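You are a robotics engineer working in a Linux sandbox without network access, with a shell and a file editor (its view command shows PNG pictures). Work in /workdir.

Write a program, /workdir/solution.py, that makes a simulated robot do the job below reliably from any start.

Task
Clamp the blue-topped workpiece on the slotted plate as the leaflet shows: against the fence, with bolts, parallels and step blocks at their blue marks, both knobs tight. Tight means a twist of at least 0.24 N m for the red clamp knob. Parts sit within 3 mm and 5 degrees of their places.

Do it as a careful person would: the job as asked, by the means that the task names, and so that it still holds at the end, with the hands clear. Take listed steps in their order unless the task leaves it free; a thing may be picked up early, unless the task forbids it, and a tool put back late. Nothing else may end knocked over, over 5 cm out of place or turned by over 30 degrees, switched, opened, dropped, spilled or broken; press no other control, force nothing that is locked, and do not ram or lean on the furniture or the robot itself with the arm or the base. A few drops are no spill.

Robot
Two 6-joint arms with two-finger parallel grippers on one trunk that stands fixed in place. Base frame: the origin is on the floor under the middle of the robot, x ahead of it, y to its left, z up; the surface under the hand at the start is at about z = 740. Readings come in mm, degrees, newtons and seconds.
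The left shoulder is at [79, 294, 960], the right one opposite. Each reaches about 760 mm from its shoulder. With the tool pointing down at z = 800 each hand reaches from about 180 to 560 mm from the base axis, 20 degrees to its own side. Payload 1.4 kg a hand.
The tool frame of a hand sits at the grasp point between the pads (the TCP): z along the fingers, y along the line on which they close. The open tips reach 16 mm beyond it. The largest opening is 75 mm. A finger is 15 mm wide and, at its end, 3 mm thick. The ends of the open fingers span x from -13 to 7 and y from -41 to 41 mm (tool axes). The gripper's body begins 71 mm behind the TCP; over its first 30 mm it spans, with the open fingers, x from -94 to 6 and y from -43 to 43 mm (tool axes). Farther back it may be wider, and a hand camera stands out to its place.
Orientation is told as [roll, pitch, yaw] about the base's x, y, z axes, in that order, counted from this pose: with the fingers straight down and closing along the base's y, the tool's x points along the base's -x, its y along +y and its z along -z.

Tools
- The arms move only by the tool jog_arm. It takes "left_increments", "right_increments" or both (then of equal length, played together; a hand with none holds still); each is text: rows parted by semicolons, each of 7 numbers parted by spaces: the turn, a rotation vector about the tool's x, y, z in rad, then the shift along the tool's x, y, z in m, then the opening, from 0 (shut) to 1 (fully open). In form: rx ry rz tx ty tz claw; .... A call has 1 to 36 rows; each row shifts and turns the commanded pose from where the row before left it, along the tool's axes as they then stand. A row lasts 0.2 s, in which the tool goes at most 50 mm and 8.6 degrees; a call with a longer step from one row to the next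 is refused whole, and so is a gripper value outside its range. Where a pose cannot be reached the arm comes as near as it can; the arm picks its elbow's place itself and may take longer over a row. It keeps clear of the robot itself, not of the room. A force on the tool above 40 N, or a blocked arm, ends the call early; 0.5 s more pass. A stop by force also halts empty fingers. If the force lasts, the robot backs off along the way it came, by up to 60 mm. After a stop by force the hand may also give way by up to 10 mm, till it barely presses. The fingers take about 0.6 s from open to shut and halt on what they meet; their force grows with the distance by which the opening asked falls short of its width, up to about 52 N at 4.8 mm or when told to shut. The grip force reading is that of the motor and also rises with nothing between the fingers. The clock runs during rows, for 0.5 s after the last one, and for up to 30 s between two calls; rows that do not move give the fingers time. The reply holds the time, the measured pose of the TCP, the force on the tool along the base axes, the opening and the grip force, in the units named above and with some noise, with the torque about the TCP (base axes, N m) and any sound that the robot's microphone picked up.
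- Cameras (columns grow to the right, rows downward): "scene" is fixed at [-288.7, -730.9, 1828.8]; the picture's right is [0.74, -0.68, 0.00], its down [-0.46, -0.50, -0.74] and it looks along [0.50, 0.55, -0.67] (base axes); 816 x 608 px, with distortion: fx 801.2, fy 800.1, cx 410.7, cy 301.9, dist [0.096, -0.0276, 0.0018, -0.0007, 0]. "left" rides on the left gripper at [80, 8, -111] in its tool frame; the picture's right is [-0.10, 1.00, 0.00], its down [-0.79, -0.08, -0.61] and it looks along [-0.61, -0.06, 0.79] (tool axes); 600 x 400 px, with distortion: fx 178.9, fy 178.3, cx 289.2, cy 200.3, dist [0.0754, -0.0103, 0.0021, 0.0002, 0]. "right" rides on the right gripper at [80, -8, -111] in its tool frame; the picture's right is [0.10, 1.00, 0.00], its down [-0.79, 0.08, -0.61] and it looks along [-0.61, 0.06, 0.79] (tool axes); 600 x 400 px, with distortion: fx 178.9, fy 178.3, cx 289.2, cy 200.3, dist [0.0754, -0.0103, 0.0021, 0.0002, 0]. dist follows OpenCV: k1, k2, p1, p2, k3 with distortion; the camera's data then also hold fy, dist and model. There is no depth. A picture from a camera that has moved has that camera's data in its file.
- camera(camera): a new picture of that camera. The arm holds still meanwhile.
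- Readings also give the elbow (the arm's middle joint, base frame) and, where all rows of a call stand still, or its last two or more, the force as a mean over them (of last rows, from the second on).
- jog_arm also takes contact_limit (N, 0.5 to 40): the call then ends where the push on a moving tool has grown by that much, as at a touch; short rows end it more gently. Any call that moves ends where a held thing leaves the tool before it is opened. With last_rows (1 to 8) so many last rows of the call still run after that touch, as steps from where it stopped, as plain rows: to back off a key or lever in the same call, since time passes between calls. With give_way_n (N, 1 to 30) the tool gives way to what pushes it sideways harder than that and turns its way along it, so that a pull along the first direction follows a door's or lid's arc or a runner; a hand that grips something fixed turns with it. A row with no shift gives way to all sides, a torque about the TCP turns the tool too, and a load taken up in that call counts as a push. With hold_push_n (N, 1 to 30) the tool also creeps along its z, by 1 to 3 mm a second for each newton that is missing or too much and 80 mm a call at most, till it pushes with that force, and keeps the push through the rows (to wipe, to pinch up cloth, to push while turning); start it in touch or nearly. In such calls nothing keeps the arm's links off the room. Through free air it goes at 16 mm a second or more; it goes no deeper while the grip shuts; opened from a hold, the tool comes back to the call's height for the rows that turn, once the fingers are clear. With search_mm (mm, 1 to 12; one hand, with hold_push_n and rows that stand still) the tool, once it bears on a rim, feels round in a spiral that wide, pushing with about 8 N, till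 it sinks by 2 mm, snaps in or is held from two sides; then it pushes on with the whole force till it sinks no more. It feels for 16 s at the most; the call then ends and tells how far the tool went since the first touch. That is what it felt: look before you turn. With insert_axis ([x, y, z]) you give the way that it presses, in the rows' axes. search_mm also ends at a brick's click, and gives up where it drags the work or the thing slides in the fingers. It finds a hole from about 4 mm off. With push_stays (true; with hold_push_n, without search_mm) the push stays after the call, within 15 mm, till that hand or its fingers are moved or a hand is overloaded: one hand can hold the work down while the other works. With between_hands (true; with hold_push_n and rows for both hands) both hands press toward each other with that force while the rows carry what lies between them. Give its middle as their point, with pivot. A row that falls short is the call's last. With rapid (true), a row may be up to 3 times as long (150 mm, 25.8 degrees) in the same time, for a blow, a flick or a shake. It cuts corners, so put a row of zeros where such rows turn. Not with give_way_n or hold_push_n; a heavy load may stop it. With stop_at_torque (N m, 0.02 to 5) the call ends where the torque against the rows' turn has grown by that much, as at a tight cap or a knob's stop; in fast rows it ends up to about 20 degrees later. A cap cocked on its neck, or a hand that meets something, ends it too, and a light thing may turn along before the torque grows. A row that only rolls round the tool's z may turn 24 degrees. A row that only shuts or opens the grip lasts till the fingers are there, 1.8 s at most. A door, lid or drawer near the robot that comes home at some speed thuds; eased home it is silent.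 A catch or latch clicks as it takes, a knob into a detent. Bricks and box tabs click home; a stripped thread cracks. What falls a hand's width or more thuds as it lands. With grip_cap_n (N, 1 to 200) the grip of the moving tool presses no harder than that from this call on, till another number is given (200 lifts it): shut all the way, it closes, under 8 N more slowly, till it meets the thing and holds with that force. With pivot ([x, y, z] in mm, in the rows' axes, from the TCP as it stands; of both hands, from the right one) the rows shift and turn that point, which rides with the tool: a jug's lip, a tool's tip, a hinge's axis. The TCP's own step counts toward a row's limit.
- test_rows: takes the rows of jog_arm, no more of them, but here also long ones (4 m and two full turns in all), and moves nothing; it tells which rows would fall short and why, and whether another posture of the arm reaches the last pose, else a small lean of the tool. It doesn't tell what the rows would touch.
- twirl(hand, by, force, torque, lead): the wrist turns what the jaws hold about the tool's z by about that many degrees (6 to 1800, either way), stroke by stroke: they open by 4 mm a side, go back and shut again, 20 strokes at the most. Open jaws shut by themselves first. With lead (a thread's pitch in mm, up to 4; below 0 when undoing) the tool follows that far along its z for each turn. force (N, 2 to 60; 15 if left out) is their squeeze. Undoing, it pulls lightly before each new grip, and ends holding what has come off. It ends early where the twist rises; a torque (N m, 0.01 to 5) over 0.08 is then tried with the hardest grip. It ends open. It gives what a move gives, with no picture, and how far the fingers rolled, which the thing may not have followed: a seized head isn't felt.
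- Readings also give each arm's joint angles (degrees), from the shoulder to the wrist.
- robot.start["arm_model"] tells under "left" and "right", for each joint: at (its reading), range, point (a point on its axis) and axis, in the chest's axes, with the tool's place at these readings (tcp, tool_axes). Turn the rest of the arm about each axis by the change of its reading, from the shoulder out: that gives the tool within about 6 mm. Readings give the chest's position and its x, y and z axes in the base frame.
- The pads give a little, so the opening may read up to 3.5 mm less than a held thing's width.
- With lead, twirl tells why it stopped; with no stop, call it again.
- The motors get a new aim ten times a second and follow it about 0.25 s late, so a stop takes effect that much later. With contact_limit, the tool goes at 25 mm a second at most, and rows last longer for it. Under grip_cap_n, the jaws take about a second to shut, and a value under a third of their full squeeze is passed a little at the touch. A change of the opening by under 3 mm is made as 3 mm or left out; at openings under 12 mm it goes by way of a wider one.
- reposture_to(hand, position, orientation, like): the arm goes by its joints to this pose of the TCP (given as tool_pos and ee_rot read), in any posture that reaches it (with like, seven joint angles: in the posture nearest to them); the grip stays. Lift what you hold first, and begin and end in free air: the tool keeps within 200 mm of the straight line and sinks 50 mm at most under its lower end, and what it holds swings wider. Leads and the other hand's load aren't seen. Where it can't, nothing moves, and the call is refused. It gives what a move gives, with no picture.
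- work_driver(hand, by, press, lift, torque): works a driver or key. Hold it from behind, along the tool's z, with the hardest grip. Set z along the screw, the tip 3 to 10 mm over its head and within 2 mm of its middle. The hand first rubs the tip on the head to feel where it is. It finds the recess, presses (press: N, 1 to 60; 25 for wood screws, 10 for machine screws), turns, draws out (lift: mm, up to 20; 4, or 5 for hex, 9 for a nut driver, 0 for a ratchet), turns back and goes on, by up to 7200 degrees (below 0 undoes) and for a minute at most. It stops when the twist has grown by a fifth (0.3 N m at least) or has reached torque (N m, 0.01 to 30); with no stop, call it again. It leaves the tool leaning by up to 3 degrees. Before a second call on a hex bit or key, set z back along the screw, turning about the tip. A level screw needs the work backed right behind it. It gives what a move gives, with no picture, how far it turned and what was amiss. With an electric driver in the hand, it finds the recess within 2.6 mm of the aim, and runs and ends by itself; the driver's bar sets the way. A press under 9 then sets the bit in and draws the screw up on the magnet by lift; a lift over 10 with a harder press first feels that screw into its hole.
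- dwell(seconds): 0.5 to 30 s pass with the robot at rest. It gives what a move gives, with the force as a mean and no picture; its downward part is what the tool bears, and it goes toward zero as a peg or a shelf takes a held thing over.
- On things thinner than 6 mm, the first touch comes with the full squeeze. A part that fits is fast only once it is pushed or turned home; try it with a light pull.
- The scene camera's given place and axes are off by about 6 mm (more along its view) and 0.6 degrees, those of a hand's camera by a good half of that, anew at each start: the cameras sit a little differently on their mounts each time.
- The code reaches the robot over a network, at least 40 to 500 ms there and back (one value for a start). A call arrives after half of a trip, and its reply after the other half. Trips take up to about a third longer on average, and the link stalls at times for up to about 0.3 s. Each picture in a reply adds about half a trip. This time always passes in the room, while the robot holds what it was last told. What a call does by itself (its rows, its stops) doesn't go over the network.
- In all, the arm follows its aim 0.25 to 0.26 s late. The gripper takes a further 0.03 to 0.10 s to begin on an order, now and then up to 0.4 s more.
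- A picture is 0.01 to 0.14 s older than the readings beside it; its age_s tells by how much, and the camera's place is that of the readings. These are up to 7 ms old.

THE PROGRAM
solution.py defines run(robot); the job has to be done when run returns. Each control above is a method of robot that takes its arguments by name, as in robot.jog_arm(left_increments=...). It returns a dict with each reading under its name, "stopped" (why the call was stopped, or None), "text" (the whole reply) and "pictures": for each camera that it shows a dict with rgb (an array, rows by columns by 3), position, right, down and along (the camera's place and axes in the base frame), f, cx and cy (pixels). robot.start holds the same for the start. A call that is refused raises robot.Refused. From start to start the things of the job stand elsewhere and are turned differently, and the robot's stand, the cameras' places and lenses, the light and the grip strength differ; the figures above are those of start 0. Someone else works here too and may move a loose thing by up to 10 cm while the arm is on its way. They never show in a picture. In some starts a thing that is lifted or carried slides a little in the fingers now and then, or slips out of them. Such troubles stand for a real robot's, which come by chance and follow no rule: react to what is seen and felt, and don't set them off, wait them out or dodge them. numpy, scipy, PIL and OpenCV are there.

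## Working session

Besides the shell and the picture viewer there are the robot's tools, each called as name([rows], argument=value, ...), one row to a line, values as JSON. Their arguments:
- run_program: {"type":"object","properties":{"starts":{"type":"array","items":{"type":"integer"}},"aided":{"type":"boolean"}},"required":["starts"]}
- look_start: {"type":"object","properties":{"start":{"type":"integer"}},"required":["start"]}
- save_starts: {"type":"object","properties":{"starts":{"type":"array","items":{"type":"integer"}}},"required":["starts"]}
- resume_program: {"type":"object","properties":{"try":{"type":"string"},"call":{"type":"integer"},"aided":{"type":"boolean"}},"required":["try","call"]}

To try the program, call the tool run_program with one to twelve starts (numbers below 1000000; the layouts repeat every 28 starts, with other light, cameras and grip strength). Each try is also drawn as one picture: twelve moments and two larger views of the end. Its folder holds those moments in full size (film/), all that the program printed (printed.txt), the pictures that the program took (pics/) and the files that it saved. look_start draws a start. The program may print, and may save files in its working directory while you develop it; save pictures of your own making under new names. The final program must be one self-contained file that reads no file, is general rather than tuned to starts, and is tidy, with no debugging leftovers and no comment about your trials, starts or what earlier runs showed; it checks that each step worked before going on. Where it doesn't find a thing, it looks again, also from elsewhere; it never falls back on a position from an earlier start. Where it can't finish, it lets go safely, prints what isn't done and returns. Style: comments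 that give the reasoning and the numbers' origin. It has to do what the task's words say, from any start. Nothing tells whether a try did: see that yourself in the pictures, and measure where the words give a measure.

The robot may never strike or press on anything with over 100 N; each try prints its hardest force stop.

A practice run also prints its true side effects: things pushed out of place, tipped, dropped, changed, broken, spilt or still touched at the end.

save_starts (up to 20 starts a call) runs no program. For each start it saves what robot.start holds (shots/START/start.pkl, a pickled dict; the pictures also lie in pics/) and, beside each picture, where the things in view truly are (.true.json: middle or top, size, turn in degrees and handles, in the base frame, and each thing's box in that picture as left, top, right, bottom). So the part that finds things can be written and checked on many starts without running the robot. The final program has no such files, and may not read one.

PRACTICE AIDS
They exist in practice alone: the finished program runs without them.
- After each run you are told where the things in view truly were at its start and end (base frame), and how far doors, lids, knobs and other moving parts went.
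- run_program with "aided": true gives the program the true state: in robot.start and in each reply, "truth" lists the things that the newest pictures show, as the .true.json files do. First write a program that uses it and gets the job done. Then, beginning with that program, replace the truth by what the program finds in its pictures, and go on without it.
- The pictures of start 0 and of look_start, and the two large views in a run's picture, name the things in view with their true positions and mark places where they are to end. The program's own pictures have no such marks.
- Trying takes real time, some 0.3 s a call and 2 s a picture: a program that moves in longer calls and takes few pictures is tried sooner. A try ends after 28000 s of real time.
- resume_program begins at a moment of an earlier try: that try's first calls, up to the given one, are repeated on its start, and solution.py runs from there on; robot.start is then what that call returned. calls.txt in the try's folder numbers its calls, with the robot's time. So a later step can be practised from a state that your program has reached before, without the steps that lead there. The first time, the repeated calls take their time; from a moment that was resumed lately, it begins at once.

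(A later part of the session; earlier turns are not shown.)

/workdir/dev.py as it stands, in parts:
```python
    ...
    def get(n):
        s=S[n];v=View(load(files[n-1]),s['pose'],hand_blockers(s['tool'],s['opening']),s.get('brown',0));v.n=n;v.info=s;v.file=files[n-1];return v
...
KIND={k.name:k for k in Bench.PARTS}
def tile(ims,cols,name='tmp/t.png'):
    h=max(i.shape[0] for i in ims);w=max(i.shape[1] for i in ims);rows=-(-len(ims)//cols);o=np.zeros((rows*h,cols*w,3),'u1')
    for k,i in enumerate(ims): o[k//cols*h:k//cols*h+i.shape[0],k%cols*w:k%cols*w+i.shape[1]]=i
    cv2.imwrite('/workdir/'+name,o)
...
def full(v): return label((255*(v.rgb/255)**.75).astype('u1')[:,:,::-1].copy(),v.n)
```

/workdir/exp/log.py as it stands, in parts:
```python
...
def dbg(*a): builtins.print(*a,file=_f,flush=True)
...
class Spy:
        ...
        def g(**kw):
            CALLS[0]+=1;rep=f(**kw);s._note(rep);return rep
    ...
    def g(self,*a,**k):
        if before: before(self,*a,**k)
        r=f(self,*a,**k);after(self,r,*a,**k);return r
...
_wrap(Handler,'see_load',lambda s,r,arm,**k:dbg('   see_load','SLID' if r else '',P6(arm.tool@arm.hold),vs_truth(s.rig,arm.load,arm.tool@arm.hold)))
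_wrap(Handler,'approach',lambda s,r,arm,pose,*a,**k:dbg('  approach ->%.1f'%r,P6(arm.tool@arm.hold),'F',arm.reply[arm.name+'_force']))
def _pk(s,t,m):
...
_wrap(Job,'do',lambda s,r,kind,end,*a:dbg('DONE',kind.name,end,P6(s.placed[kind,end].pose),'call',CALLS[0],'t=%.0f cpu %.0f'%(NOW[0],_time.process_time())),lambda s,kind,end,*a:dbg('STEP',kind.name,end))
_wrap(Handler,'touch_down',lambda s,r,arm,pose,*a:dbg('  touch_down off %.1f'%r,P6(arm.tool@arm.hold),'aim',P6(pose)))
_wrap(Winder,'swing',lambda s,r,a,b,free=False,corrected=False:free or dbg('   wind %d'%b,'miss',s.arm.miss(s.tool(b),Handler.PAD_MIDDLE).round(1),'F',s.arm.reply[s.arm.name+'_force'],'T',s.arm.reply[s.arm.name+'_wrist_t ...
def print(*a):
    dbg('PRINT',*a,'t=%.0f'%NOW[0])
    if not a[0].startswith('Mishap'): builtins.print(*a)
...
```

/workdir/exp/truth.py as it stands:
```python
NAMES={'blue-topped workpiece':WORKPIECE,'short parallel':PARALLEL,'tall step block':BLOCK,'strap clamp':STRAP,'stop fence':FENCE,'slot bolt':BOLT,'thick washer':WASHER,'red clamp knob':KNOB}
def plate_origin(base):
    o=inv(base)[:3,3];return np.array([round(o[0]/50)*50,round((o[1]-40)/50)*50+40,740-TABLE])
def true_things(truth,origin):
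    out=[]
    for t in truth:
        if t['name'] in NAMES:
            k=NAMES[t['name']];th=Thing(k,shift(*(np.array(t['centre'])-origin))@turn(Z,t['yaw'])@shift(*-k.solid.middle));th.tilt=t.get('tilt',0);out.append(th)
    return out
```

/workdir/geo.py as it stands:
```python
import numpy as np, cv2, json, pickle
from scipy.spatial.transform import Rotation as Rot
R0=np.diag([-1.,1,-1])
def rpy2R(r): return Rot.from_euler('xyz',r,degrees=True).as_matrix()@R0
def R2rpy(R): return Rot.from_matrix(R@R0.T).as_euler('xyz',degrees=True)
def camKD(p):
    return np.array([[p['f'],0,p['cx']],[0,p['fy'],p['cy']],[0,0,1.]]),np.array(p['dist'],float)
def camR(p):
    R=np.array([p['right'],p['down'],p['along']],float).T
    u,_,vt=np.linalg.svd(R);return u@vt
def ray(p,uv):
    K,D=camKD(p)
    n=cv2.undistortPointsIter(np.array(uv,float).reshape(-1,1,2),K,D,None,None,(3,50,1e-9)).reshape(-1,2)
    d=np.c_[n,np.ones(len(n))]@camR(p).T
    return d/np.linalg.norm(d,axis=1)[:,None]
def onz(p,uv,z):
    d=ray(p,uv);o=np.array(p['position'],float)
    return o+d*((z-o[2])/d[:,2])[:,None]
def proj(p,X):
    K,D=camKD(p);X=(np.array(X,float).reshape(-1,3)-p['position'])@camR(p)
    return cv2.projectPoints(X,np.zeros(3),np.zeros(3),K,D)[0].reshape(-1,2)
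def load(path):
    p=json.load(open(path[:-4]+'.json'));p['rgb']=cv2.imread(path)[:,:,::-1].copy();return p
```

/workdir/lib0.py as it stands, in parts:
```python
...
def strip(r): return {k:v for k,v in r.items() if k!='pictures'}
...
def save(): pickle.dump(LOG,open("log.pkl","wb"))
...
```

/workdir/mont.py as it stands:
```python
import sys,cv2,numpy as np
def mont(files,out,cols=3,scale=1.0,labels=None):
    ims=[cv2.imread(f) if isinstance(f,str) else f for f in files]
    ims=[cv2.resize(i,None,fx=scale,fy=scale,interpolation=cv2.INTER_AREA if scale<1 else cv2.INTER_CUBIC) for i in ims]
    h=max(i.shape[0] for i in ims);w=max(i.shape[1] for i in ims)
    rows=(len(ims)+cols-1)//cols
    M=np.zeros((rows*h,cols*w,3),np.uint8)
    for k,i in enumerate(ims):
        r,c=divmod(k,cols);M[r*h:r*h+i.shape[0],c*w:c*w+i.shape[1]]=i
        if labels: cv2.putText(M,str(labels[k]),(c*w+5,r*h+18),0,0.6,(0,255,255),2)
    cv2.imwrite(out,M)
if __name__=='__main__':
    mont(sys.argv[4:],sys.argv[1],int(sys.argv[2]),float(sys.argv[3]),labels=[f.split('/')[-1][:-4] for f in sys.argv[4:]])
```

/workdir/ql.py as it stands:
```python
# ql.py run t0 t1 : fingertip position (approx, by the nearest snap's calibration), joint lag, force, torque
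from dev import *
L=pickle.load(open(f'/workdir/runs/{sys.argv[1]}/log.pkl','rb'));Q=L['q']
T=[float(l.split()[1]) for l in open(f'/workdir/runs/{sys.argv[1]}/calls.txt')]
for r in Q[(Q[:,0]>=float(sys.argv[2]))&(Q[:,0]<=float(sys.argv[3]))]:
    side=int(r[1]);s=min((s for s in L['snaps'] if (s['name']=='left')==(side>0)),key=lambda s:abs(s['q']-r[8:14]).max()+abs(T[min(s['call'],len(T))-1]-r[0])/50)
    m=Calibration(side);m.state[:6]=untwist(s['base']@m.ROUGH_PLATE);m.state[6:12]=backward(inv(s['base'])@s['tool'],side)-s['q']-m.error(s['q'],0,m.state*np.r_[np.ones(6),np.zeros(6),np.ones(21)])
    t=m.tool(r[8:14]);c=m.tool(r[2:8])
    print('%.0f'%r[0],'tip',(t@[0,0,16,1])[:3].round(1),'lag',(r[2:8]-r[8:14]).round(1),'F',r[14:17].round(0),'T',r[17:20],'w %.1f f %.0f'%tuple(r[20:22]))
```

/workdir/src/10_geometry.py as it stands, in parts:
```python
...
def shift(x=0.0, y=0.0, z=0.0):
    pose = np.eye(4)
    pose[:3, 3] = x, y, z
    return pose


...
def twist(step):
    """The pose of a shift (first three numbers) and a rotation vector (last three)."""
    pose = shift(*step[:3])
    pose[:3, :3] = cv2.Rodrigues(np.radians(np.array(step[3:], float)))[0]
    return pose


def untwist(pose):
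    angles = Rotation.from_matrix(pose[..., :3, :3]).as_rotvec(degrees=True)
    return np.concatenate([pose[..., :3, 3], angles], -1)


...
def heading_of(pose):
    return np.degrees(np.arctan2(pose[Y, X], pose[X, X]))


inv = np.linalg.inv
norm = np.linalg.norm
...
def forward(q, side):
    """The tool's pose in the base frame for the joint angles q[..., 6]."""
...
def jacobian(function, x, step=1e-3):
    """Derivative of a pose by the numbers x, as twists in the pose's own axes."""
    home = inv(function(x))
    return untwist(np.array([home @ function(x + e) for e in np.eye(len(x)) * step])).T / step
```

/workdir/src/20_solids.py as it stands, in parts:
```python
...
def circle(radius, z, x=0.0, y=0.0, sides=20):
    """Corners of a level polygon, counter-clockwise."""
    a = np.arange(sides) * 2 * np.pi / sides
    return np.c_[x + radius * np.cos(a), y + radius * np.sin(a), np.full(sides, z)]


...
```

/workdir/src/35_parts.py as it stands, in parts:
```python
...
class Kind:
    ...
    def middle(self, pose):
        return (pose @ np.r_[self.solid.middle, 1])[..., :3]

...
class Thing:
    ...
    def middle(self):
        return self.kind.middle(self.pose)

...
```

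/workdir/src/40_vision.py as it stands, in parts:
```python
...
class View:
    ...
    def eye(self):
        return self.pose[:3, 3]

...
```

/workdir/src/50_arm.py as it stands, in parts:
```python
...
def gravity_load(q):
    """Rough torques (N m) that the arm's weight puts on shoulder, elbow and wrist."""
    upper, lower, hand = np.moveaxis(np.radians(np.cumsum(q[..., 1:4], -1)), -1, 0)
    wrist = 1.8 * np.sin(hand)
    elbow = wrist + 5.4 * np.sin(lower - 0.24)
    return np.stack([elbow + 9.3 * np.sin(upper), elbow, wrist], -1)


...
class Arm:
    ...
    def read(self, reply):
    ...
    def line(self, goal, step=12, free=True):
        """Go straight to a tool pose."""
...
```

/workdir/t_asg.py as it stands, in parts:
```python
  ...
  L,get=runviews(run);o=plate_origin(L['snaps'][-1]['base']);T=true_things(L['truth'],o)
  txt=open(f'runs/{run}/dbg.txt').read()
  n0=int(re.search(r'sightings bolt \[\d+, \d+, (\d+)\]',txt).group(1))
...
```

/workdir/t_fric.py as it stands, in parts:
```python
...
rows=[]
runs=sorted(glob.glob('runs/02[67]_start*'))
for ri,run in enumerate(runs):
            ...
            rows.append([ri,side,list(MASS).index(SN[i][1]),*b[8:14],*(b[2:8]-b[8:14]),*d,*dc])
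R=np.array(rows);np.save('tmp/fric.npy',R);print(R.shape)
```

```bash
cd /workdir && cat > td.py <<'EOF'
# td.py run...: last touch_down estimate against the pose tracked after letting go
import re,sys,numpy as np
num=lambda s:[float(x) for x in re.findall(r'-?\d+\.?\d*',s)]
A=[]
for run in sys.argv[1:]:
    td=None;out=[]
    for l in open(f'runs/{run}/dbg.txt'):
        if l.startswith('  approach'): ap=num(l)
        if l.startswith('  touch_down'): td=num(l);apt=ap
        if l.startswith(' pick'): pk=l.split();arm=[w for w in pk if w in('left','right')][0];tilt=pk[pk.index('tilt')+1];q=num(l[l.index('q ['):])[:6]
        if l.startswith('   track') and td:
            t=num(l);name=l[9:l.index('(')].strip()
            if abs(td[6])<20 and abs(td[7])<120 and name!='bolt':
                print(run[4:],'%-10s'%name,arm[0],'tilt',tilt,'h %.1f'%apt[0],'pre-aim',np.round(np.subtract(apt[1:3],td[6:8]),1),'td-aim',np.round(np.subtract(td[1:3],td[6:8]),1),'final-aim',np.round(np.subtract(t[:2],td[6:8]),1),'final-td',np.round(np.subtract(t[:2],td[1:3]),1),'final-pre',np.round(np.subtract(t[:2],apt[1:3]),1))
                A.append([*np.subtract(t[:2],td[1:3]),*np.subtract(t[:2],apt[1:3])])
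            td=None
A=np.array(A);print(np.median(np.hypot(A[:,0],A[:,1])),np.median(np.hypot(A[:,2],A[:,3])),np.percentile(np.hypot(A[:,0],A[:,1]),90),np.percentile(np.hypot(A[:,2],A[:,3]),90))
EOF
python td.py 027_start{3,25,19,24,6} | cut -c1-170
```

```text
start3 parallel   r tilt 23 h 0.2 pre-aim [-0.1  0.4] td-aim [0.  0.7] final-aim [0.1 0.6] final-td [ 0.1 -0.1] final-pre [0.2 0.2]
start3 parallel   l tilt 22 h -0.4 pre-aim [0.5 0.3] td-aim [-0.6  0.2] final-aim [-0.8  0.3] final-td [-0.2  0.1] final-pre [-1.3  0. ]
start3 workpiece  l tilt 0 h -0.3 pre-aim [ 0.5 -0. ] td-aim [ 0.2 -0.2] final-aim [-0.2  0.7] final-td [-0.4  0.9] final-pre [-0.7  0.7]
start3 step block l tilt 15 h 3.2 pre-aim [ 2.  -1.8] td-aim [ 1.9 -6.9] final-aim [ 0.2 -8.1] final-td [-1.7 -1.2] final-pre [-1.8 -6.3]
start3 step block l tilt 0 h 1.0 pre-aim [ 0.9 -0.2] td-aim [0.6 0. ] final-aim [-0.8  1.1] final-td [-1.4  1.1] final-pre [-1.7  1.3]
start3 strap      l tilt 15 h 0.5 pre-aim [-0.2  0.2] td-aim [-0.5 -0.3] final-aim [-0.5  1.4] final-td [0.  1.7] final-pre [-0.3  1.2]
start3 strap      r tilt 0 h 0.6 pre-aim [0.4 0.5] td-aim [0.2 0.6] final-aim [0.2 1.2] final-td [0.  0.6] final-pre [-0.2  0.7]
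start3 strap      r tilt 0 h -0.7 pre-aim [-0.4 -0.3] td-aim [ 0.2 -0.7] final-aim [-0.2 -0.7] final-td [-0.4  0. ] final-pre [ 0.2 -0.4]
start3 strap      l tilt 0 h 0.6 pre-aim [-0.2  0.2] td-aim [-0.8  0.5] final-aim [-1.   0.5] final-td [-0.2  0. ] final-pre [-0.8  0.3]
start25 parallel   r tilt 23 h -0.3 pre-aim [0.8 0.5] td-aim [0.4 0.4] final-aim [-0.2  0.9] final-td [-0.6  0.5] final-pre [-1.   0.4]
start25 parallel   l tilt 22 h -0.5 pre-aim [0.1 0.3] td-aim [-0.2  0.9] final-aim [0.8 0.6] final-td [ 1.  -0.3] final-pre [0.7 0.3]
start25 workpiece  l tilt 30 h 0.5 pre-aim [ 1.1 -0.9] td-aim [-0.6 -0.4] final-aim [ 0.1 -0.6] final-td [ 0.7 -0.2] final-pre [-1.   0.3]
start25 step block r tilt 52 h 0.2 pre-aim [ 1.4 -0.3] td-aim [ 0.7 -0.4] final-aim [-0.5 -0.3] final-td [-1.2  0.1] final-pre [-1.9  0. ]
start25 step block l tilt 15 h -0.5 pre-aim [-1.   0.6] td-aim [-1.9  2.5] final-aim [-1.8  3.1] final-td [0.1 0.6] final-pre [-0.8  2.5]
start25 step block l tilt 15 h 2.7 pre-aim [ 2.3 -1.8] td-aim [ 1.5 -4.1] final-aim [-127.  -84.] final-td [-128.5  -79.9] final-pre [-129.3  -82.2]
start25 step block l tilt 15 h 4.1 pre-aim [0.2 1. ] td-aim [-0.7  2.3] final-aim [-0.3  7.2] final-td [0.4 4.9] final-pre [-0.5  6.2]
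start25 step block l tilt 15 h 0.5 pre-aim [ 1.5 -0.5] td-aim [1. 0.] final-aim [0.8 0. ] final-td [-0.2  0. ] final-pre [-0.7  0.5]
start25 strap      r tilt 0 h 2.4 pre-aim [ 0.8 -0.2] td-aim [0.6 0.2] final-aim [ 0.6 -0.5] final-td [ 0.  -0.7] final-pre [-0.2 -0.3]
start25 strap      r tilt 23 h -0.3 pre-aim [0.2 0.1] td-aim [-0.1 -0.3] final-aim [0.2 1.1] final-td [0.3 1.4] final-pre [0. 1.]
start19 parallel   l tilt 24 h 0.2 pre-aim [-0.4  0. ] td-aim [ 0.5 -0.7] final-aim [ 0.8 -3.4] final-td [ 0.3 -2.7] final-pre [ 1.2 -3.4]
start19 parallel   r tilt 23 h -0.2 pre-aim [-0.3  0.5] td-aim [0.7 0.7] final-aim [1.9 2.1] final-td [1.2 1.4] final-pre [2.2 1.6]
start19 parallel   r tilt 23 h -0.1 pre-aim [-0.7  0. ] td-aim [0.1 0. ] final-aim [0.2 0.3] final-td [0.1 0.3] final-pre [0.9 0.3]
start19 parallel   r tilt 23 h 0.1 pre-aim [-0.3  0.3] td-aim [0.7 0.4] final-aim [1.2 1.1] final-td [0.5 0.7] final-pre [1.5 0.8]
start19 parallel   l tilt 23 h -0.5 pre-aim [-0.6  0.4] td-aim [ 0.2 -0.1] final-aim [-0.2  0. ] final-td [-0.4  0.1] final-pre [ 0.4 -0.4]
start19 workpiece  l tilt 8 h -0.1 pre-aim [ 0.4 -0.3] td-aim [1.  0.1] final-aim [1.2 1.4] final-td [0.2 1.3] final-pre [0.8 1.7]
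start19 step block l tilt 45 h 0.7 pre-aim [ 0.4 -0.1] td-aim [0.8 0.2] final-aim [-0.4  1. ] final-td [-1.2  0.8] final-pre [-0.8  1.1]
start19 step block l tilt 60 h -0.2 pre-aim [0.6 0.2] td-aim [0.9 0.2] final-aim [-1.2 -0.7] final-td [-2.1 -0.9] final-pre [-1.8 -0.9]
start19 step block l tilt 0 h -0.2 pre-aim [-0.6  0.5] td-aim [-0.6  1. ] final-aim [0.8 2.6] final-td [1.4 1.6] final-pre [1.4 2.1]
start19 step block l tilt 0 h 0.7 pre-aim [-0.8  0.5] td-aim [-0.7  0. ] final-aim [0.8 0.8] final-td [1.5 0.8] final-pre [1.6 0.3]
start19 strap      l tilt 23 h 0.8 pre-aim [-1.3  1.3] td-aim [-1.1  1.3] final-aim [-0.4  1.1] final-td [ 0.7 -0.2] final-pre [ 0.9 -0.2]
start19 strap      l tilt 0 h -1.6 pre-aim [-0.4  0.4] td-aim [0.1 0.9] final-aim [1.4 0.8] final-td [ 1.3 -0.1] final-pre [1.8 0.4]
start24 parallel   l tilt 22 h 0.1 pre-aim [-0.1  0.2] td-aim [0.3 1. ] final-aim [0.3 0.1] final-td [ 0.  -0.9] final-pre [ 0.4 -0.1]
start24 parallel   l tilt 22 h 0.2 pre-aim [-0.6  0.9] td-aim [0.4 0.7] final-aim [0.  0.6] final-td [-0.4 -0.1] final-pre [ 0.6 -0.3]
start24 workpiece  l tilt 0 h -0.1 pre-aim [ 0.3 -0.2] td-aim [ 0.4 -0.4] final-aim [ 1.  -0.9] final-td [ 0.6 -0.5] final-pre [ 0.7 -0.7]
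start24 step block l tilt 15 h -0.6 pre-aim [-0.4  0.8] td-aim [-0.1  0.8] final-aim [-0.1  0.6] final-td [ 0.  -0.2] final-pre [ 0.3 -0.2]
start24 step block l tilt 0 h 0.0 pre-aim [-0.2 -0.3] td-aim [-0.3 -0.5] final-aim [-0.1 -0.6] final-td [ 0.2 -0.1] final-pre [ 0.1 -0.3]
start24 strap      r tilt 0 h 0.3 pre-aim [-0.4  0.7] td-aim [-0.2 -0.1] final-aim [-0.1 -0.1] final-td [0.1 0. ] final-pre [ 0.3 -0.8]
start24 strap      l tilt 8 h -0.8 pre-aim [ 0.3 -0.2] td-aim [ 0.8 -0.5] final-aim [ 1.7 -1.7] final-td [ 0.9 -1.2] final-pre [ 1.4 -1.5]
start24 strap      l tilt 7 h 1.0 pre-aim [0.3 0. ] td-aim [0.2 0.2] final-aim [0.  0.1] final-td [-0.2 -0.1] final-pre [-0.3  0.1]
start6 parallel   l tilt 30 h -0.5 pre-aim [ 0.6 -0.3] td-aim [0.5 0.3] final-aim [ 1.7 -0.8] final-td [ 1.2 -1.1] final-pre [ 1.1 -0.5]
start6 parallel   r tilt 22 h 0.6 pre-aim [0.9 0.4] td-aim [ 0.2 -0.1] final-aim [0.1 0.1] final-td [-0.1  0.2] final-pre [-0.8 -0.3]
start6 parallel   l tilt 23 h 0.4 pre-aim [ 0.7 -0.5] td-aim [ 0.8 -0.3] final-aim [1.3 0.1] final-td [0.5 0.4] final-pre [0.6 0.6]
start6 parallel   r tilt 22 h 0.8 pre-aim [0.4 0. ] td-aim [ 0.2 -0.4] final-aim [-0.2 -0.5] final-td [-0.4 -0.1] final-pre [-0.6 -0.5]
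start6 workpiece  r tilt 23 h 1.6 pre-aim [2.3 1. ] td-aim [1.6 1.5] final-aim [ 1.4 -2.5] final-td [-0.2 -4. ] final-pre [-0.9 -3.5]
start6 workpiece  r tilt 7 h 2.7 pre-aim [1.3 0.7] td-aim [-0.2  0.6] final-aim [ 0.7 -0.2] final-td [ 0.9 -0.8] final-pre [-0.6 -0.9]
start6 step block r tilt 0 h 1.4 pre-aim [-1.1 -0.5] td-aim [-2.5 -0.8] final-aim [-2.1 -1.2] final-td [ 0.4 -0.4] final-pre [-1.  -0.7]
start6 step block r tilt 0 h 0.4 pre-aim [ 0.6 -0.1] td-aim [-0.4 -0.6] final-aim [-0.2 -0.8] final-td [ 0.2 -0.2] final-pre [-0.8 -0.7]
start6 step block l tilt 53 h 0.7 pre-aim [-0.  -0.6] td-aim [ 0.4 -0.5] final-aim [-2.  0.] final-td [-2.4  0.5] final-pre [-2.   0.6]
start6 step block l tilt 15 h 1.9 pre-aim [ 1.9 -0.5] td-aim [ 1.1 -1.7] final-aim [-131.1  -13.3] final-td [-132.2  -11.6] final-pre [-133.   -12.8]
start6 step block l tilt 15 h 0.2 pre-aim [ 0.6 -0.3] td-aim [1.  0.4] final-aim [1.4 1.3] final-td [0.4 0.9] final-pre [0.8 1.6]
start6 strap      r tilt 0 h 3.1 pre-aim [1.3 0.3] td-aim [-0.2  0.4] final-aim [-0.5 -0.5] final-td [-0.3 -0.9] final-pre [-1.8 -0.8]
start6 strap      l tilt 23 h 1.4 pre-aim [0.4 0. ] td-aim [-0.4 -0.6] final-aim [-0.1  2.7] final-td [0.3 3.3] final-pre [-0.5  2.7]
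0.9243416490252555 1.144984989999327 2.6901070007397268 3.5195867522725077
```

```bash
cd /workdir && export OMP_NUM_THREADS=1; cat > tv.py <<'EOF'
# tv.py run kind n0 n1 : truth against the estimate of the load, per snap
from dev import *
exec(open('exp/truth.py').read())
L=pickle.load(open(f'runs/{sys.argv[1]}/log.pkl','rb'));K=KIND[sys.argv[2]]
T=[float(l.split()[1]) for l in open(f'/workdir/runs/{sys.argv[1]}/calls.txt')]
for s in L['snaps']:
    if int(sys.argv[3])<=s['n']<=int(sys.argv[4]):
        e=K.middle(s['tool']@s['hold']) if s['load'] else (s['tool']@[0,0,8,1])[:3]
        C=[t for t in true_things(s['truth'],plate_origin(s['base'])) if t.kind is K]
        t=min(C,key=lambda t:norm(t.middle-e)) if C else None
        print(s['n'],'t=%.0f'%T[min(s['call'],len(T))-1],s['load'],'est',e.round(1),'true',t and t.middle.round(1),t and t.tilt,t and '%.0f'%heading_of(t.pose))
EOF
grep -n -B14 "parallel is 3.5" runs/027_start19/dbg.txt | cut -c1-150 | grep -v "load s="; python tv.py 027_start19 parallel 110 130;  python ql.py 027_start19 632 650
```

```text
441-   see_load  (-11.2 -21.5 4.1 yaw 90.2 tilt 0.6) err [-0.2 -0.4  0.1] yaw 0 T1
442-     settle 0 [ 0.11  0.28  0.21  0.17  0.01 -0.25] ()
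443-  approach ->0.2 (-12.6 -20.0 0.2 yaw 90.2 tilt 0.2) F [-0.4, 1.4, 0.4]
444-    snap 120 l t=637 plate n=845 s=0.71 [-0.   0.2 -0.3  0.   0.   0.1]
445-  touch_down off 0.9 (-11.7 -20.7 0.1 yaw 90.1 tilt 0.2) aim (-12.2 -20.0 0.0 yaw 90.0 tilt 0.0)
446-     grip 26.6 -> 26.2
447-    snap 121 l t=641 plate n=890 s=0.76 [-0.1 -0.1  0.1 -0.   0.   0. ]
448-     sight c=0.40 s=0.70 n=96
449-   track parallel (-11.4 -23.4 0.0 yaw 89.2 tilt 0.0) moved [-2.2 -0.1  0.  -0.   0.  -0.8] err [-0.4 -0.4  0. ] yaw 0
450-    snap 122 r t=653 plate n=525 s=0.87 [-0.4  0.5 -0.3  0.   0.   0.1]
451-    snap 123 r t=657 plate n=667 s=0.84 [-0.3  0.7 -0.   0.   0.   0.1]
452-  review parallel (-11.1 -23.3 0.0 yaw 89.1 tilt 0.1) err [-0.1 -0.3  0. ] yaw 0
453:PRINT Mishap: a parallel is 3.5 mm off its place. t=657
110 t=605 parallel est [-56.3 249.6  32. ] true [-56. 249.  32.] 9 27
111 t=610 parallel est [-14.6 -16.1  47.1] true [-14. -16.  46.] 1 91
112 t=614 parallel est [-12.2 -22.4  13.1] true [-12. -22.  13.] 1 90
113 t=618 parallel est [-11.1 -21.6  11.7] true [-10. -21.  11.] 1 91
114 t=622 parallel est [-11.4 -21.1   8.8] true [-11. -21.   8.] 1 91
115 t=624 parallel est [-13.  -20.    8.4] true [-13. -19.   8.] 0 91
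116 t=625 parallel est [-10.1 -22.3  15. ] true [-10. -22.  15.] 1 91
117 t=627 parallel est [-10.1 -22.2  14.9] true [-10. -22.  15.] 1 91
118 t=632 parallel est [-11.8 -20.4   8.3] true [-12. -20.   8.] 1 91
119 t=633 parallel est [-11.2 -21.4  12.1] true [-11. -21.  12.] 1 90
120 t=637 parallel est [-12.2 -20.5   8.5] true [-13. -21.   9.] 0 90
121 t=642 None est [-34.5 -25.1  41.2] true [-11. -23.   8.] 0 89
122 t=654 None est [-3.2 18.6 46.4] true [-11. -23.   8.] 0 89
123 t=657 None est [-52.    4.1  34.8] true [-11. -23.   8.] 0 89
124 t=661 None est [-35.    5.   40.1] true [-11. -23.   8.] 0 89
125 t=666 None est [16.1  3.7 53.7] true [-11. -23.   8.] 0 89
126 t=668 None est [14.8  1.3 53.7] true [-11. -23.   8.] 0 89
127 t=673 None est [-30.5   0.2  38.8] true [-11. -23.   8.] 0 89
128 t=680 None est [-37.3 -20.6  35.1] true [-11. -23.   8.] 0 89
129 t=682 None est [-35.8 -22.1  31.9] true [-11. -23.   8.] 0 89
130 t=695 parallel est [-13.1 -24.6  76.5] true [-13. -24.  76.] 1 89
633 tip [-35.4 -20.6  11.1] lag [ 0.2 -1.8  1.2 -1.   0.8 -0.6] F [ 3. -4. -3.] T [-0.05  0.03  0.04] w 9.2 f 53
635 tip [-36.2 -19.8   8.3] lag [ 0.1  0.2  1.1 -1.2  0.6 -0.3] F [-4.  4.  1.] T [-0.08  0.01 -0.02] w 9.2 f 53
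637 tip [-36.2 -19.9   7.7] lag [ 0.1  0.4  1.  -1.1  0.6 -0.3] F [-0.  1.  0.] T [ 0.    0.06 -0.04] w 9.2 f 53
638 tip [-35.2 -20.8   9.5] lag [ 0.1 -0.9  1.2 -1.4  0.7 -0.2] F [-1.  2. -1.] T [0.   0.04 0.  ] w 9.2 f 53
640 tip [-34.7 -21.1   9.7] lag [ 0.1 -0.9  1.2 -1.3  0.7 -0.2] F [-2.  2. -1.] T [-0.01  0.05  0.02] w 26.2 f 0
641 tip [-31.6 -24.8  33.5] lag [ 0.  -1.4  0.8 -0.3  0.5 -0.2] F [-1.  1. -2.] T [-0.03  0.01  0.01] w 26.2 f 0
648 tip [-195.9  475.5  212.6] lag [-0.7 -0.4  0.3 -0.6 -0.2 -1. ] F [5. 1. 2.] T [0.03 0.06 0.07] w 26.2 f 0
```

```bash
cd /workdir && export OMP_NUM_THREADS=1; cat > tmp/a.py <<'EOF'
from dev import *
R=np.load('tmp/fric.npy');q=R[:,3:9];lag=R[:,9:15];d=R[:,15:21];dc=R[:,21:27]
im=np.full((800,1500,3),255,'u1')
for j in range(6):
    ox,oy=250+500*(j%3),200+400*(j//3)
    for k in range(-2,3):
        cv2.line(im,(ox+k*90,oy-180),(ox+k*90,oy+180),(200,200,200));cv2.line(im,(ox-230,oy+k*90),(ox+230,oy+k*90),(200,200,200))
    same=np.r_[False,(R[1:,:3]==R[:-1,:3]).all(1)&(abs(q[1:]-d[1:]-q[:-1]).max(1)<1e-6)]
    prev=np.r_[0,d[:-1,j]]
    for s,col in((1,(0,0,255)),(-1,(255,0,0))):
        m=same&(prev*s>0.15)&(abs(dc[:,j])<2.5)&(abs(dc).max(1)<3)&(q[:,2]>45)
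        for x,y in zip(dc[m,j],d[m,j]):
            if abs(y)<2: cv2.circle(im,(int(ox+x*90),int(oy-y*90)),1,col,-1)
    cv2.putText(im,'j%d'%(j+1),(ox-220,oy-160),0,.7,(0,0,0),2)
cv2.imwrite('tmp/t.png',im)
EOF
python - < tmp/a.py
```

```text
(no output)
```

View /workdir/tmp/t.png

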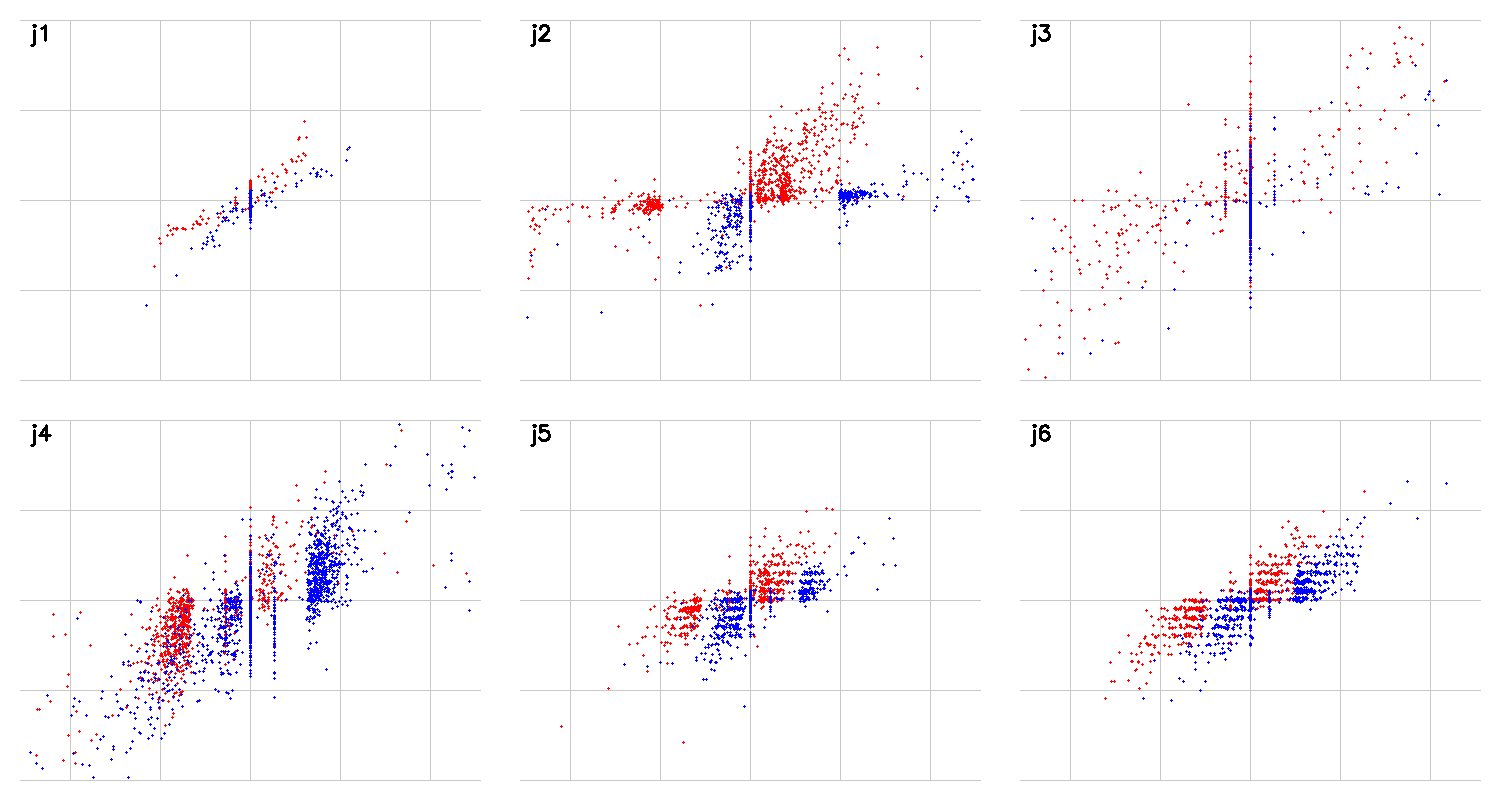

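```bash
cd /workdir && export OMP_NUM_THREADS=1; cat > tmp/a.py <<'EOF'
from dev import *
MASS={'bolt':.05,'fence':.1,'parallel':.09,'workpiece':.3,'step block':.2,'strap':.1,'washer':.01,'knob':.02,None:0}
rows=[]
runs=sorted(glob.glob('runs/02[67]_start*'))
for ri,run in enumerate(runs):
    L=pickle.load(open(run+'/log.pkl','rb'));Q=L['q']
    T=[float(l.split()[1]) for l in open(run+'/calls.txt')]
    for side in (1,-1):
        q=Q[Q[:,1]==side]
        for s in L['snaps']:
            if (s['name']=='left')!=(side>0): continue
            t=T[min(s['call'],len(T))-1];i=np.searchsorted(q[:,0],t+.01)-1
            if i<1 or t-q[i,0]>3: continue
            b,a=q[i],q[i-1]
            if abs(b[8:14]-a[8:14]).max()<3: continue
            rows.append([ri,side,list(MASS).index(s['load']),*b[8:14],*(b[2:8]-b[8:14]),*(b[8:14]-a[8:14]),*s['play'],*(s['q']-b[8:14])])
R=np.array(rows);np.save('tmp/fric2.npy',R);print(R.shape)
q=R[:,3:9];lag=R[:,9:15];d=R[:,15:21];G=gravity_load(q)
print('creep after reply',np.percentile(abs(R[:,27:33]),[50,90,99],axis=0))
im=np.full((800,1500,3),255,'u1')
for j in range(6):
    ox,oy=30+500*(j%3),200+400*(j//3);g=G[:,j-1] if 1<=j<=3 else G[:,0];sc={1:28,2:70,3:200}.get(j,28);ox+=100*(j==3)
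    for k in range(-3,4): cv2.line(im,(ox,oy+k*60),(ox+430,oy+k*60),(200,200,200) if k else (0,0,0))
    for k in range(0,16 if sc==28 else 7 if sc==70 else 3,2 if sc==28 else 1): cv2.line(im,(ox+k*sc,oy-180),(ox+k*sc,oy+180),(200,200,200));cv2.putText(im,str(k),(ox+k*sc,oy+195),0,.4,(0,0,0))
    for s,col in((1,(0,0,255)),(-1,(255,0,0))):
        m=(d[:,j]*s>1)&(R[:,2]==8)&(q[:,2]>45)
        for x,y in zip(g[m],lag[m,j]):
            if abs(y)<3: cv2.circle(im,(int(ox+x*sc),int(oy-y*60)),1,col,-1)
    cv2.putText(im,'j%d'%(j+1),(ox,oy-160),0,.7,(0,0,0),2)
cv2.imwrite('tmp/t.png',im)
EOF
python - < tmp/a.py
```

```text
(3962, 33)
creep after reply [[0.08 0.11 0.17 0.08 0.04 0.09]
 [0.16 0.23 0.38 0.2  0.11 0.19]
 [0.23 0.33 0.6  0.31 0.21 0.26]]
```

View /workdir/tmp/t.png

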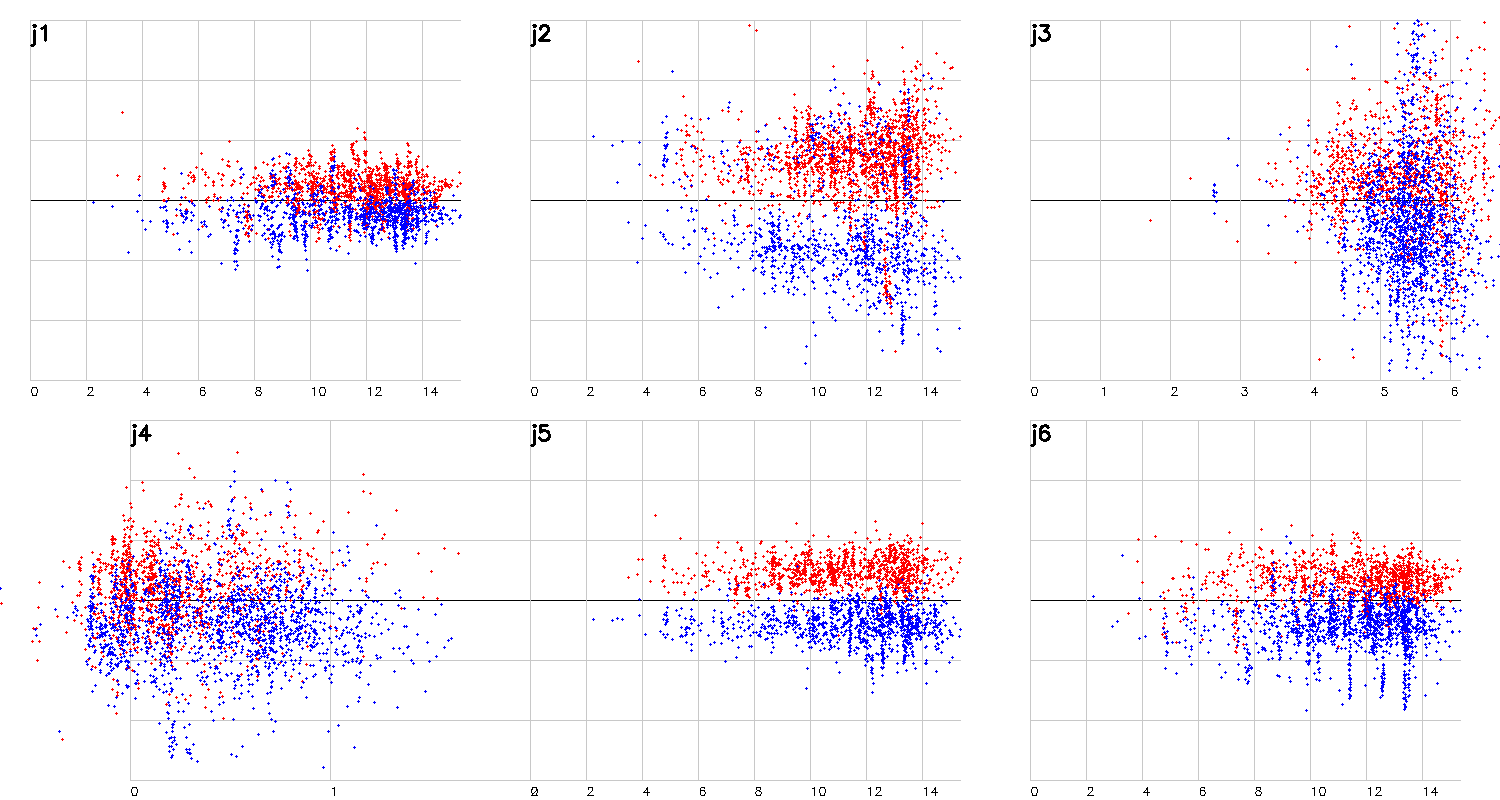

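```bash
cd /workdir && export OMP_NUM_THREADS=1; cat > tmp/a.py <<'EOF'
from dev import *
R=np.load('tmp/fric2.npy');q=R[:,3:9]+R[:,27:33];lag=R[:,9:15]-R[:,27:33];d=R[:,15:21];play=R[:,21:27];creep=R[:,27:33]
for j in range(6):
    m=abs(d[:,j])>3;print(j,'creep along motion',np.percentile(creep[m,j]*np.sign(d[m,j]),[10,50,90]))
for ri in (8,9,12,13):
  for side in (1,-1):
    m=(R[:,0]==ri)&(R[:,1]==side)&(R[:,2]==8)&(q[:,2]>40)
    A=[];y=[];W=[]
    for qq,l,dd in zip(q[m],lag[m],d[m]):
        T=forward(qq,side);J=jacobian(lambda x:forward(x,side),qq)
        S=np.linalg.solve(J,jacobian(lambda x:twist(x)@shift(-400,0,-800)@T if 0 else shift(400,0,800)@twist(x)@shift(-400,0,-800)@T,np.zeros(6)))
        A.append(np.c_[S,np.diag(np.sign(dd)),np.eye(6)]);y.append(l);W.append(abs(dd)>3)
    A=np.vstack(A);y=np.concatenate(y);W=np.concatenate(W)*1.
    def fit(cols):
        w=W.copy()
        for _ in range(10):
            c=np.linalg.lstsq(A[:,cols]*w[:,None],y*w,rcond=None)[0];r=y-A[:,cols]@c;w=W/np.sqrt(1+(r/.25)**2)
        r=np.where(W>0,r,np.nan).reshape(-1,6);return c,1.48*np.nanmedian(abs(r),0)
    c0,s0=fit(np.arange(6,18));c1,s1=fit(np.arange(18))
    print(ri,side,m.sum(),'sd',s0,'->',s1,'D',c1[:6],'f',c1[6:12],'b',c1[12:])
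EOF
python - < tmp/a.py
```

```text
0 creep along motion [-0.12  0.01  0.14]
1 creep along motion [-0.19 -0.02  0.17]
2 creep along motion [-0.32 -0.02  0.29]
3 creep along motion [-0.14  0.01  0.17]
4 creep along motion [-0.07  0.01  0.1 ]
5 creep along motion [-0.15  0.02  0.17]
8 1 143 sd [0.18 0.49 0.79 0.58 0.19 0.26] -> [0.14 0.44 0.58 0.36 0.19 0.2 ] D [19781.67 22425.71    -1.24     0.23     0.1   3778.6 ] f [0.21 0.83 0.44 0.35 0.49 0.39] b [3778.66    0.22   -0.05   -0.2     0.07   -0.06]
8 -1 134 sd [0.15 0.35 0.51 0.43 0.15 0.21] -> [0.15 0.32 0.41 0.37 0.15 0.2 ] D [ 2.67e+09 -3.02e+09  3.22e+00  1.05e-01 -9.55e-02 -5.10e+08] f [0.23 0.7  0.41 0.25 0.43 0.37] b [ 5.10e+08  4.19e-02  5.17e-01 -5.46e-01  1.70e-01 -1.37e-01]
9 1 13 sd [0.13 0.44 0.47 0.17 0.11 0.24] -> [0.1  0.43 0.28 0.2  0.12 0.1 ] D [ 9542.06 10810.79     2.67    -0.06    -0.25  1821.85] f [0.23 0.14 0.04 0.27 0.37 0.29] b [1822.03    0.19    1.19   -0.69   -0.07    0.25]
9 -1 27 sd [0.18 0.21 0.31 0.34 0.13 0.34] -> [0.14 0.2  0.32 0.22 0.16 0.29] D [ 4.17e+09 -4.73e+09 -3.56e+00 -1.29e-01  6.88e-02 -7.97e+08] f [0.21 0.71 0.32 0.2  0.42 0.38] b [ 7.97e+08 -4.44e-01 -1.53e-02  2.24e-01 -1.95e-01 -3.84e-01]
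12 1 53 sd [0.09 0.23 0.3  0.26 0.08 0.18] -> [0.11 0.22 0.23 0.27 0.09 0.14] D [-25343.48 -28722.81     -0.13     -0.02     -0.    -4840.17] f [0.18 0.65 0.39 0.33 0.44 0.41] b [-4840.23     0.01    -0.      -0.23     0.17    -0.12]
12 -1 131 sd [0.15 0.24 0.39 0.49 0.22 0.23] -> [0.17 0.24 0.4  0.44 0.16 0.22] D [ 2.24e+09 -2.54e+09  3.18e-01 -1.30e-01 -4.79e-01 -4.28e+08] f [0.26 0.03 0.23 0.22 0.43 0.29] b [ 4.28e+08  8.46e-01  2.23e-01 -3.09e-01 -1.92e-01  6.57e-02]
13 1 225 sd [0.16 0.44 0.67 0.48 0.21 0.2 ] -> [0.15 0.37 0.54 0.44 0.15 0.22] D [-18476.01 -20941.48      0.65     -0.3      -0.36  -3528.58] f [0.15 0.77 0.39 0.27 0.45 0.33] b [-3528.68    -0.1      0.26    -0.18    -0.05     0.02]
13 -1 274 sd [0.19 0.56 0.8  0.5  0.15 0.29] -> [0.16 0.33 0.63 0.47 0.13 0.18] D [ 1.46e+08 -1.65e+08 -1.34e+00 -4.11e-01 -3.13e-01 -2.78e+07] f [0.14 0.8  0.53 0.23 0.39 0.4 ] b [27818298.87       -0.03       -0.09        0.11       -0.15       -0.01]
```

```bash
cd /workdir && export OMP_NUM_THREADS=1; cat > tmp/a.py <<'EOF'
from dev import *
run='runs/027_start19'
L=pickle.load(open(run+'/log.pkl','rb'));Q=L['q']
C=open(run+'/calls.txt').read().split('\n');print(C[300][:200]);T=[float(l.split()[1]) for l in C if l]
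for s in L['snaps'][104:128]:
    side=1 if s['name']=='left' else -1;q=Q[Q[:,1]==side];t=T[s['call']-1];i=np.searchsorted(q[:,0],t+.01)-1
    b,a=q[i],q[i-1]
    print(s['n'],side,'dt %.2f'%(t-b[0]),'move %.1f'%abs(b[8:14]-a[8:14]).max(),'dq',(s['q']-b[8:14]),'tool',untwist(inv(forward(b[8:14],side))@forward(s['q'],side)))
EOF
python - < tmp/a.py; ls runs/027_start19 | head -20; grep -n "camera" runs/027_start19/calls.txt | head -3
```

```text
301 507.2 s camera
109 1 dt 0.20 move 9.0 dq [ 0.08 -0.01 -0.01 -0.01  0.03 -0.06] tool [-0.32 -0.03  0.1  -0.01  0.03  0.14]
110 1 dt 0.30 move 11.5 dq [ 0.07  0.03 -0.04 -0.03  0.02 -0.03] tool [-0.38  0.16  0.15 -0.02  0.01  0.11]
111 1 dt 0.30 move 103.8 dq [ 0.04  0.12 -0.23  0.08  0.03 -0.1 ] tool [-0.28 -0.55  0.03  0.   -0.04  0.14]
112 1 dt 0.20 move 1.5 dq [ 0.05  0.14 -0.29  0.12  0.1  -0.1 ] tool [-0.55 -0.6   0.02 -0.03 -0.09  0.14]
113 1 dt 0.20 move 0.0 dq [ 0.06  0.12 -0.24  0.11  0.06 -0.06] tool [-0.25 -0.66 -0.03 -0.01 -0.05  0.12]
114 1 dt 0.20 move 0.3 dq [ 0.05  0.13 -0.27  0.09  0.06 -0.09] tool [-0.45 -0.67  0.03 -0.   -0.07  0.13]
115 1 dt 0.30 move 0.6 dq [ 0.07  0.14 -0.25  0.09  0.1  -0.05] tool [-0.32 -0.66  0.15 -0.04 -0.08  0.11]
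116 1 dt 0.20 move 0.7 dq [ 0.01  0.1  -0.22  0.06  0.05 -0.14] tool [-0.61 -0.41  0.02  0.01 -0.08  0.14]
117 1 dt 0.20 move 0.1 dq [ 0.02  0.09 -0.21  0.07  0.07 -0.13] tool [-0.59 -0.41 -0.05 -0.   -0.09  0.14]
118 1 dt 0.20 move 0.3 dq [-0.03  0.1  -0.21  0.11  0.04 -0.08] tool [-0.64  0.    0.11 -0.04 -0.03  0.05]
119 1 dt 0.20 move 0.7 dq [ 0.07  0.12 -0.25  0.08  0.08 -0.04] tool [-0.37 -0.82 -0.01  0.   -0.09  0.1 ]
120 1 dt 0.30 move 0.2 dq [ 0.06  0.12 -0.24  0.12  0.09 -0.07] tool [-0.28 -0.53  0.01 -0.05 -0.06  0.13]
121 1 dt 0.30 move 2.8 dq [ 0.04  0.06 -0.19  0.08  0.05 -0.12] tool [-0.4  -0.45 -0.22  0.   -0.07  0.15]
122 -1 dt 0.30 move 71.4 dq [ 0.09  0.08 -0.1  -0.12  0.03  0.13] tool [-0.93  0.13  0.57  0.06 -0.09  0.01]
123 -1 dt 0.20 move 62.0 dq [ 0.1   0.15 -0.25 -0.05 -0.05  0.2 ] tool [-0.65 -1.17  0.36  0.12 -0.03  0.06]
124 -1 dt 0.20 move 14.4 dq [ 0.08  0.08 -0.16 -0.05 -0.03  0.16] tool [-0.75 -0.66  0.22  0.09 -0.04  0.06]
125 -1 dt 0.20 move 88.5 dq [ 0.12  0.06 -0.11 -0.05  0.07  0.14] tool [-0.62  1.01  0.11  0.   -0.11  0.05]
126 -1 dt 0.20 move 1.0 dq [ 0.11  0.04 -0.07 -0.1   0.09  0.17] tool [-0.66  0.86  0.09  0.02 -0.14  0.09]
127 -1 dt 0.20 move 88.3 dq [ 0.09  0.11 -0.21 -0.04 -0.06  0.19] tool [-0.98 -0.8   0.29  0.1  -0.07  0.06]
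128 -1 dt 0.20 move 120.3 dq [ 0.15  0.1  -0.13 -0.02  0.06  0.18] tool [ 0.05  1.34 -0.01 -0.04 -0.09  0.06]
129 -1 dt 0.20 move 0.9 dq [ 0.11  0.1  -0.18 -0.01  0.02  0.13] tool [-0.26  1.29 -0.07 -0.08 -0.09  0.06]
130 -1 dt 0.20 move 14.0 dq [ 0.12  0.07 -0.12 -0.03  0.02  0.25] tool [-0.02  1.32 -0.13 -0.07 -0.07  0.15]
131 -1 dt 0.20 move 6.3 dq [ 0.13  0.04 -0.14  0.03  0.07  0.17] tool [-0.17  1.18 -0.4  -0.04 -0.1   0.07]
132 -1 dt 0.30 move 1.7 dq [ 0.13  0.08 -0.15  0.01  0.03  0.2 ] tool [-0.08  1.39 -0.16 -0.07 -0.08  0.1 ]
calls.txt
check.pkl
dbg.txt
film
film.png
log.pkl
pics
printed.txt
solution.py
5:5 5.6 s camera
7:7 7.4 s camera
8:8 7.7 s camera
```

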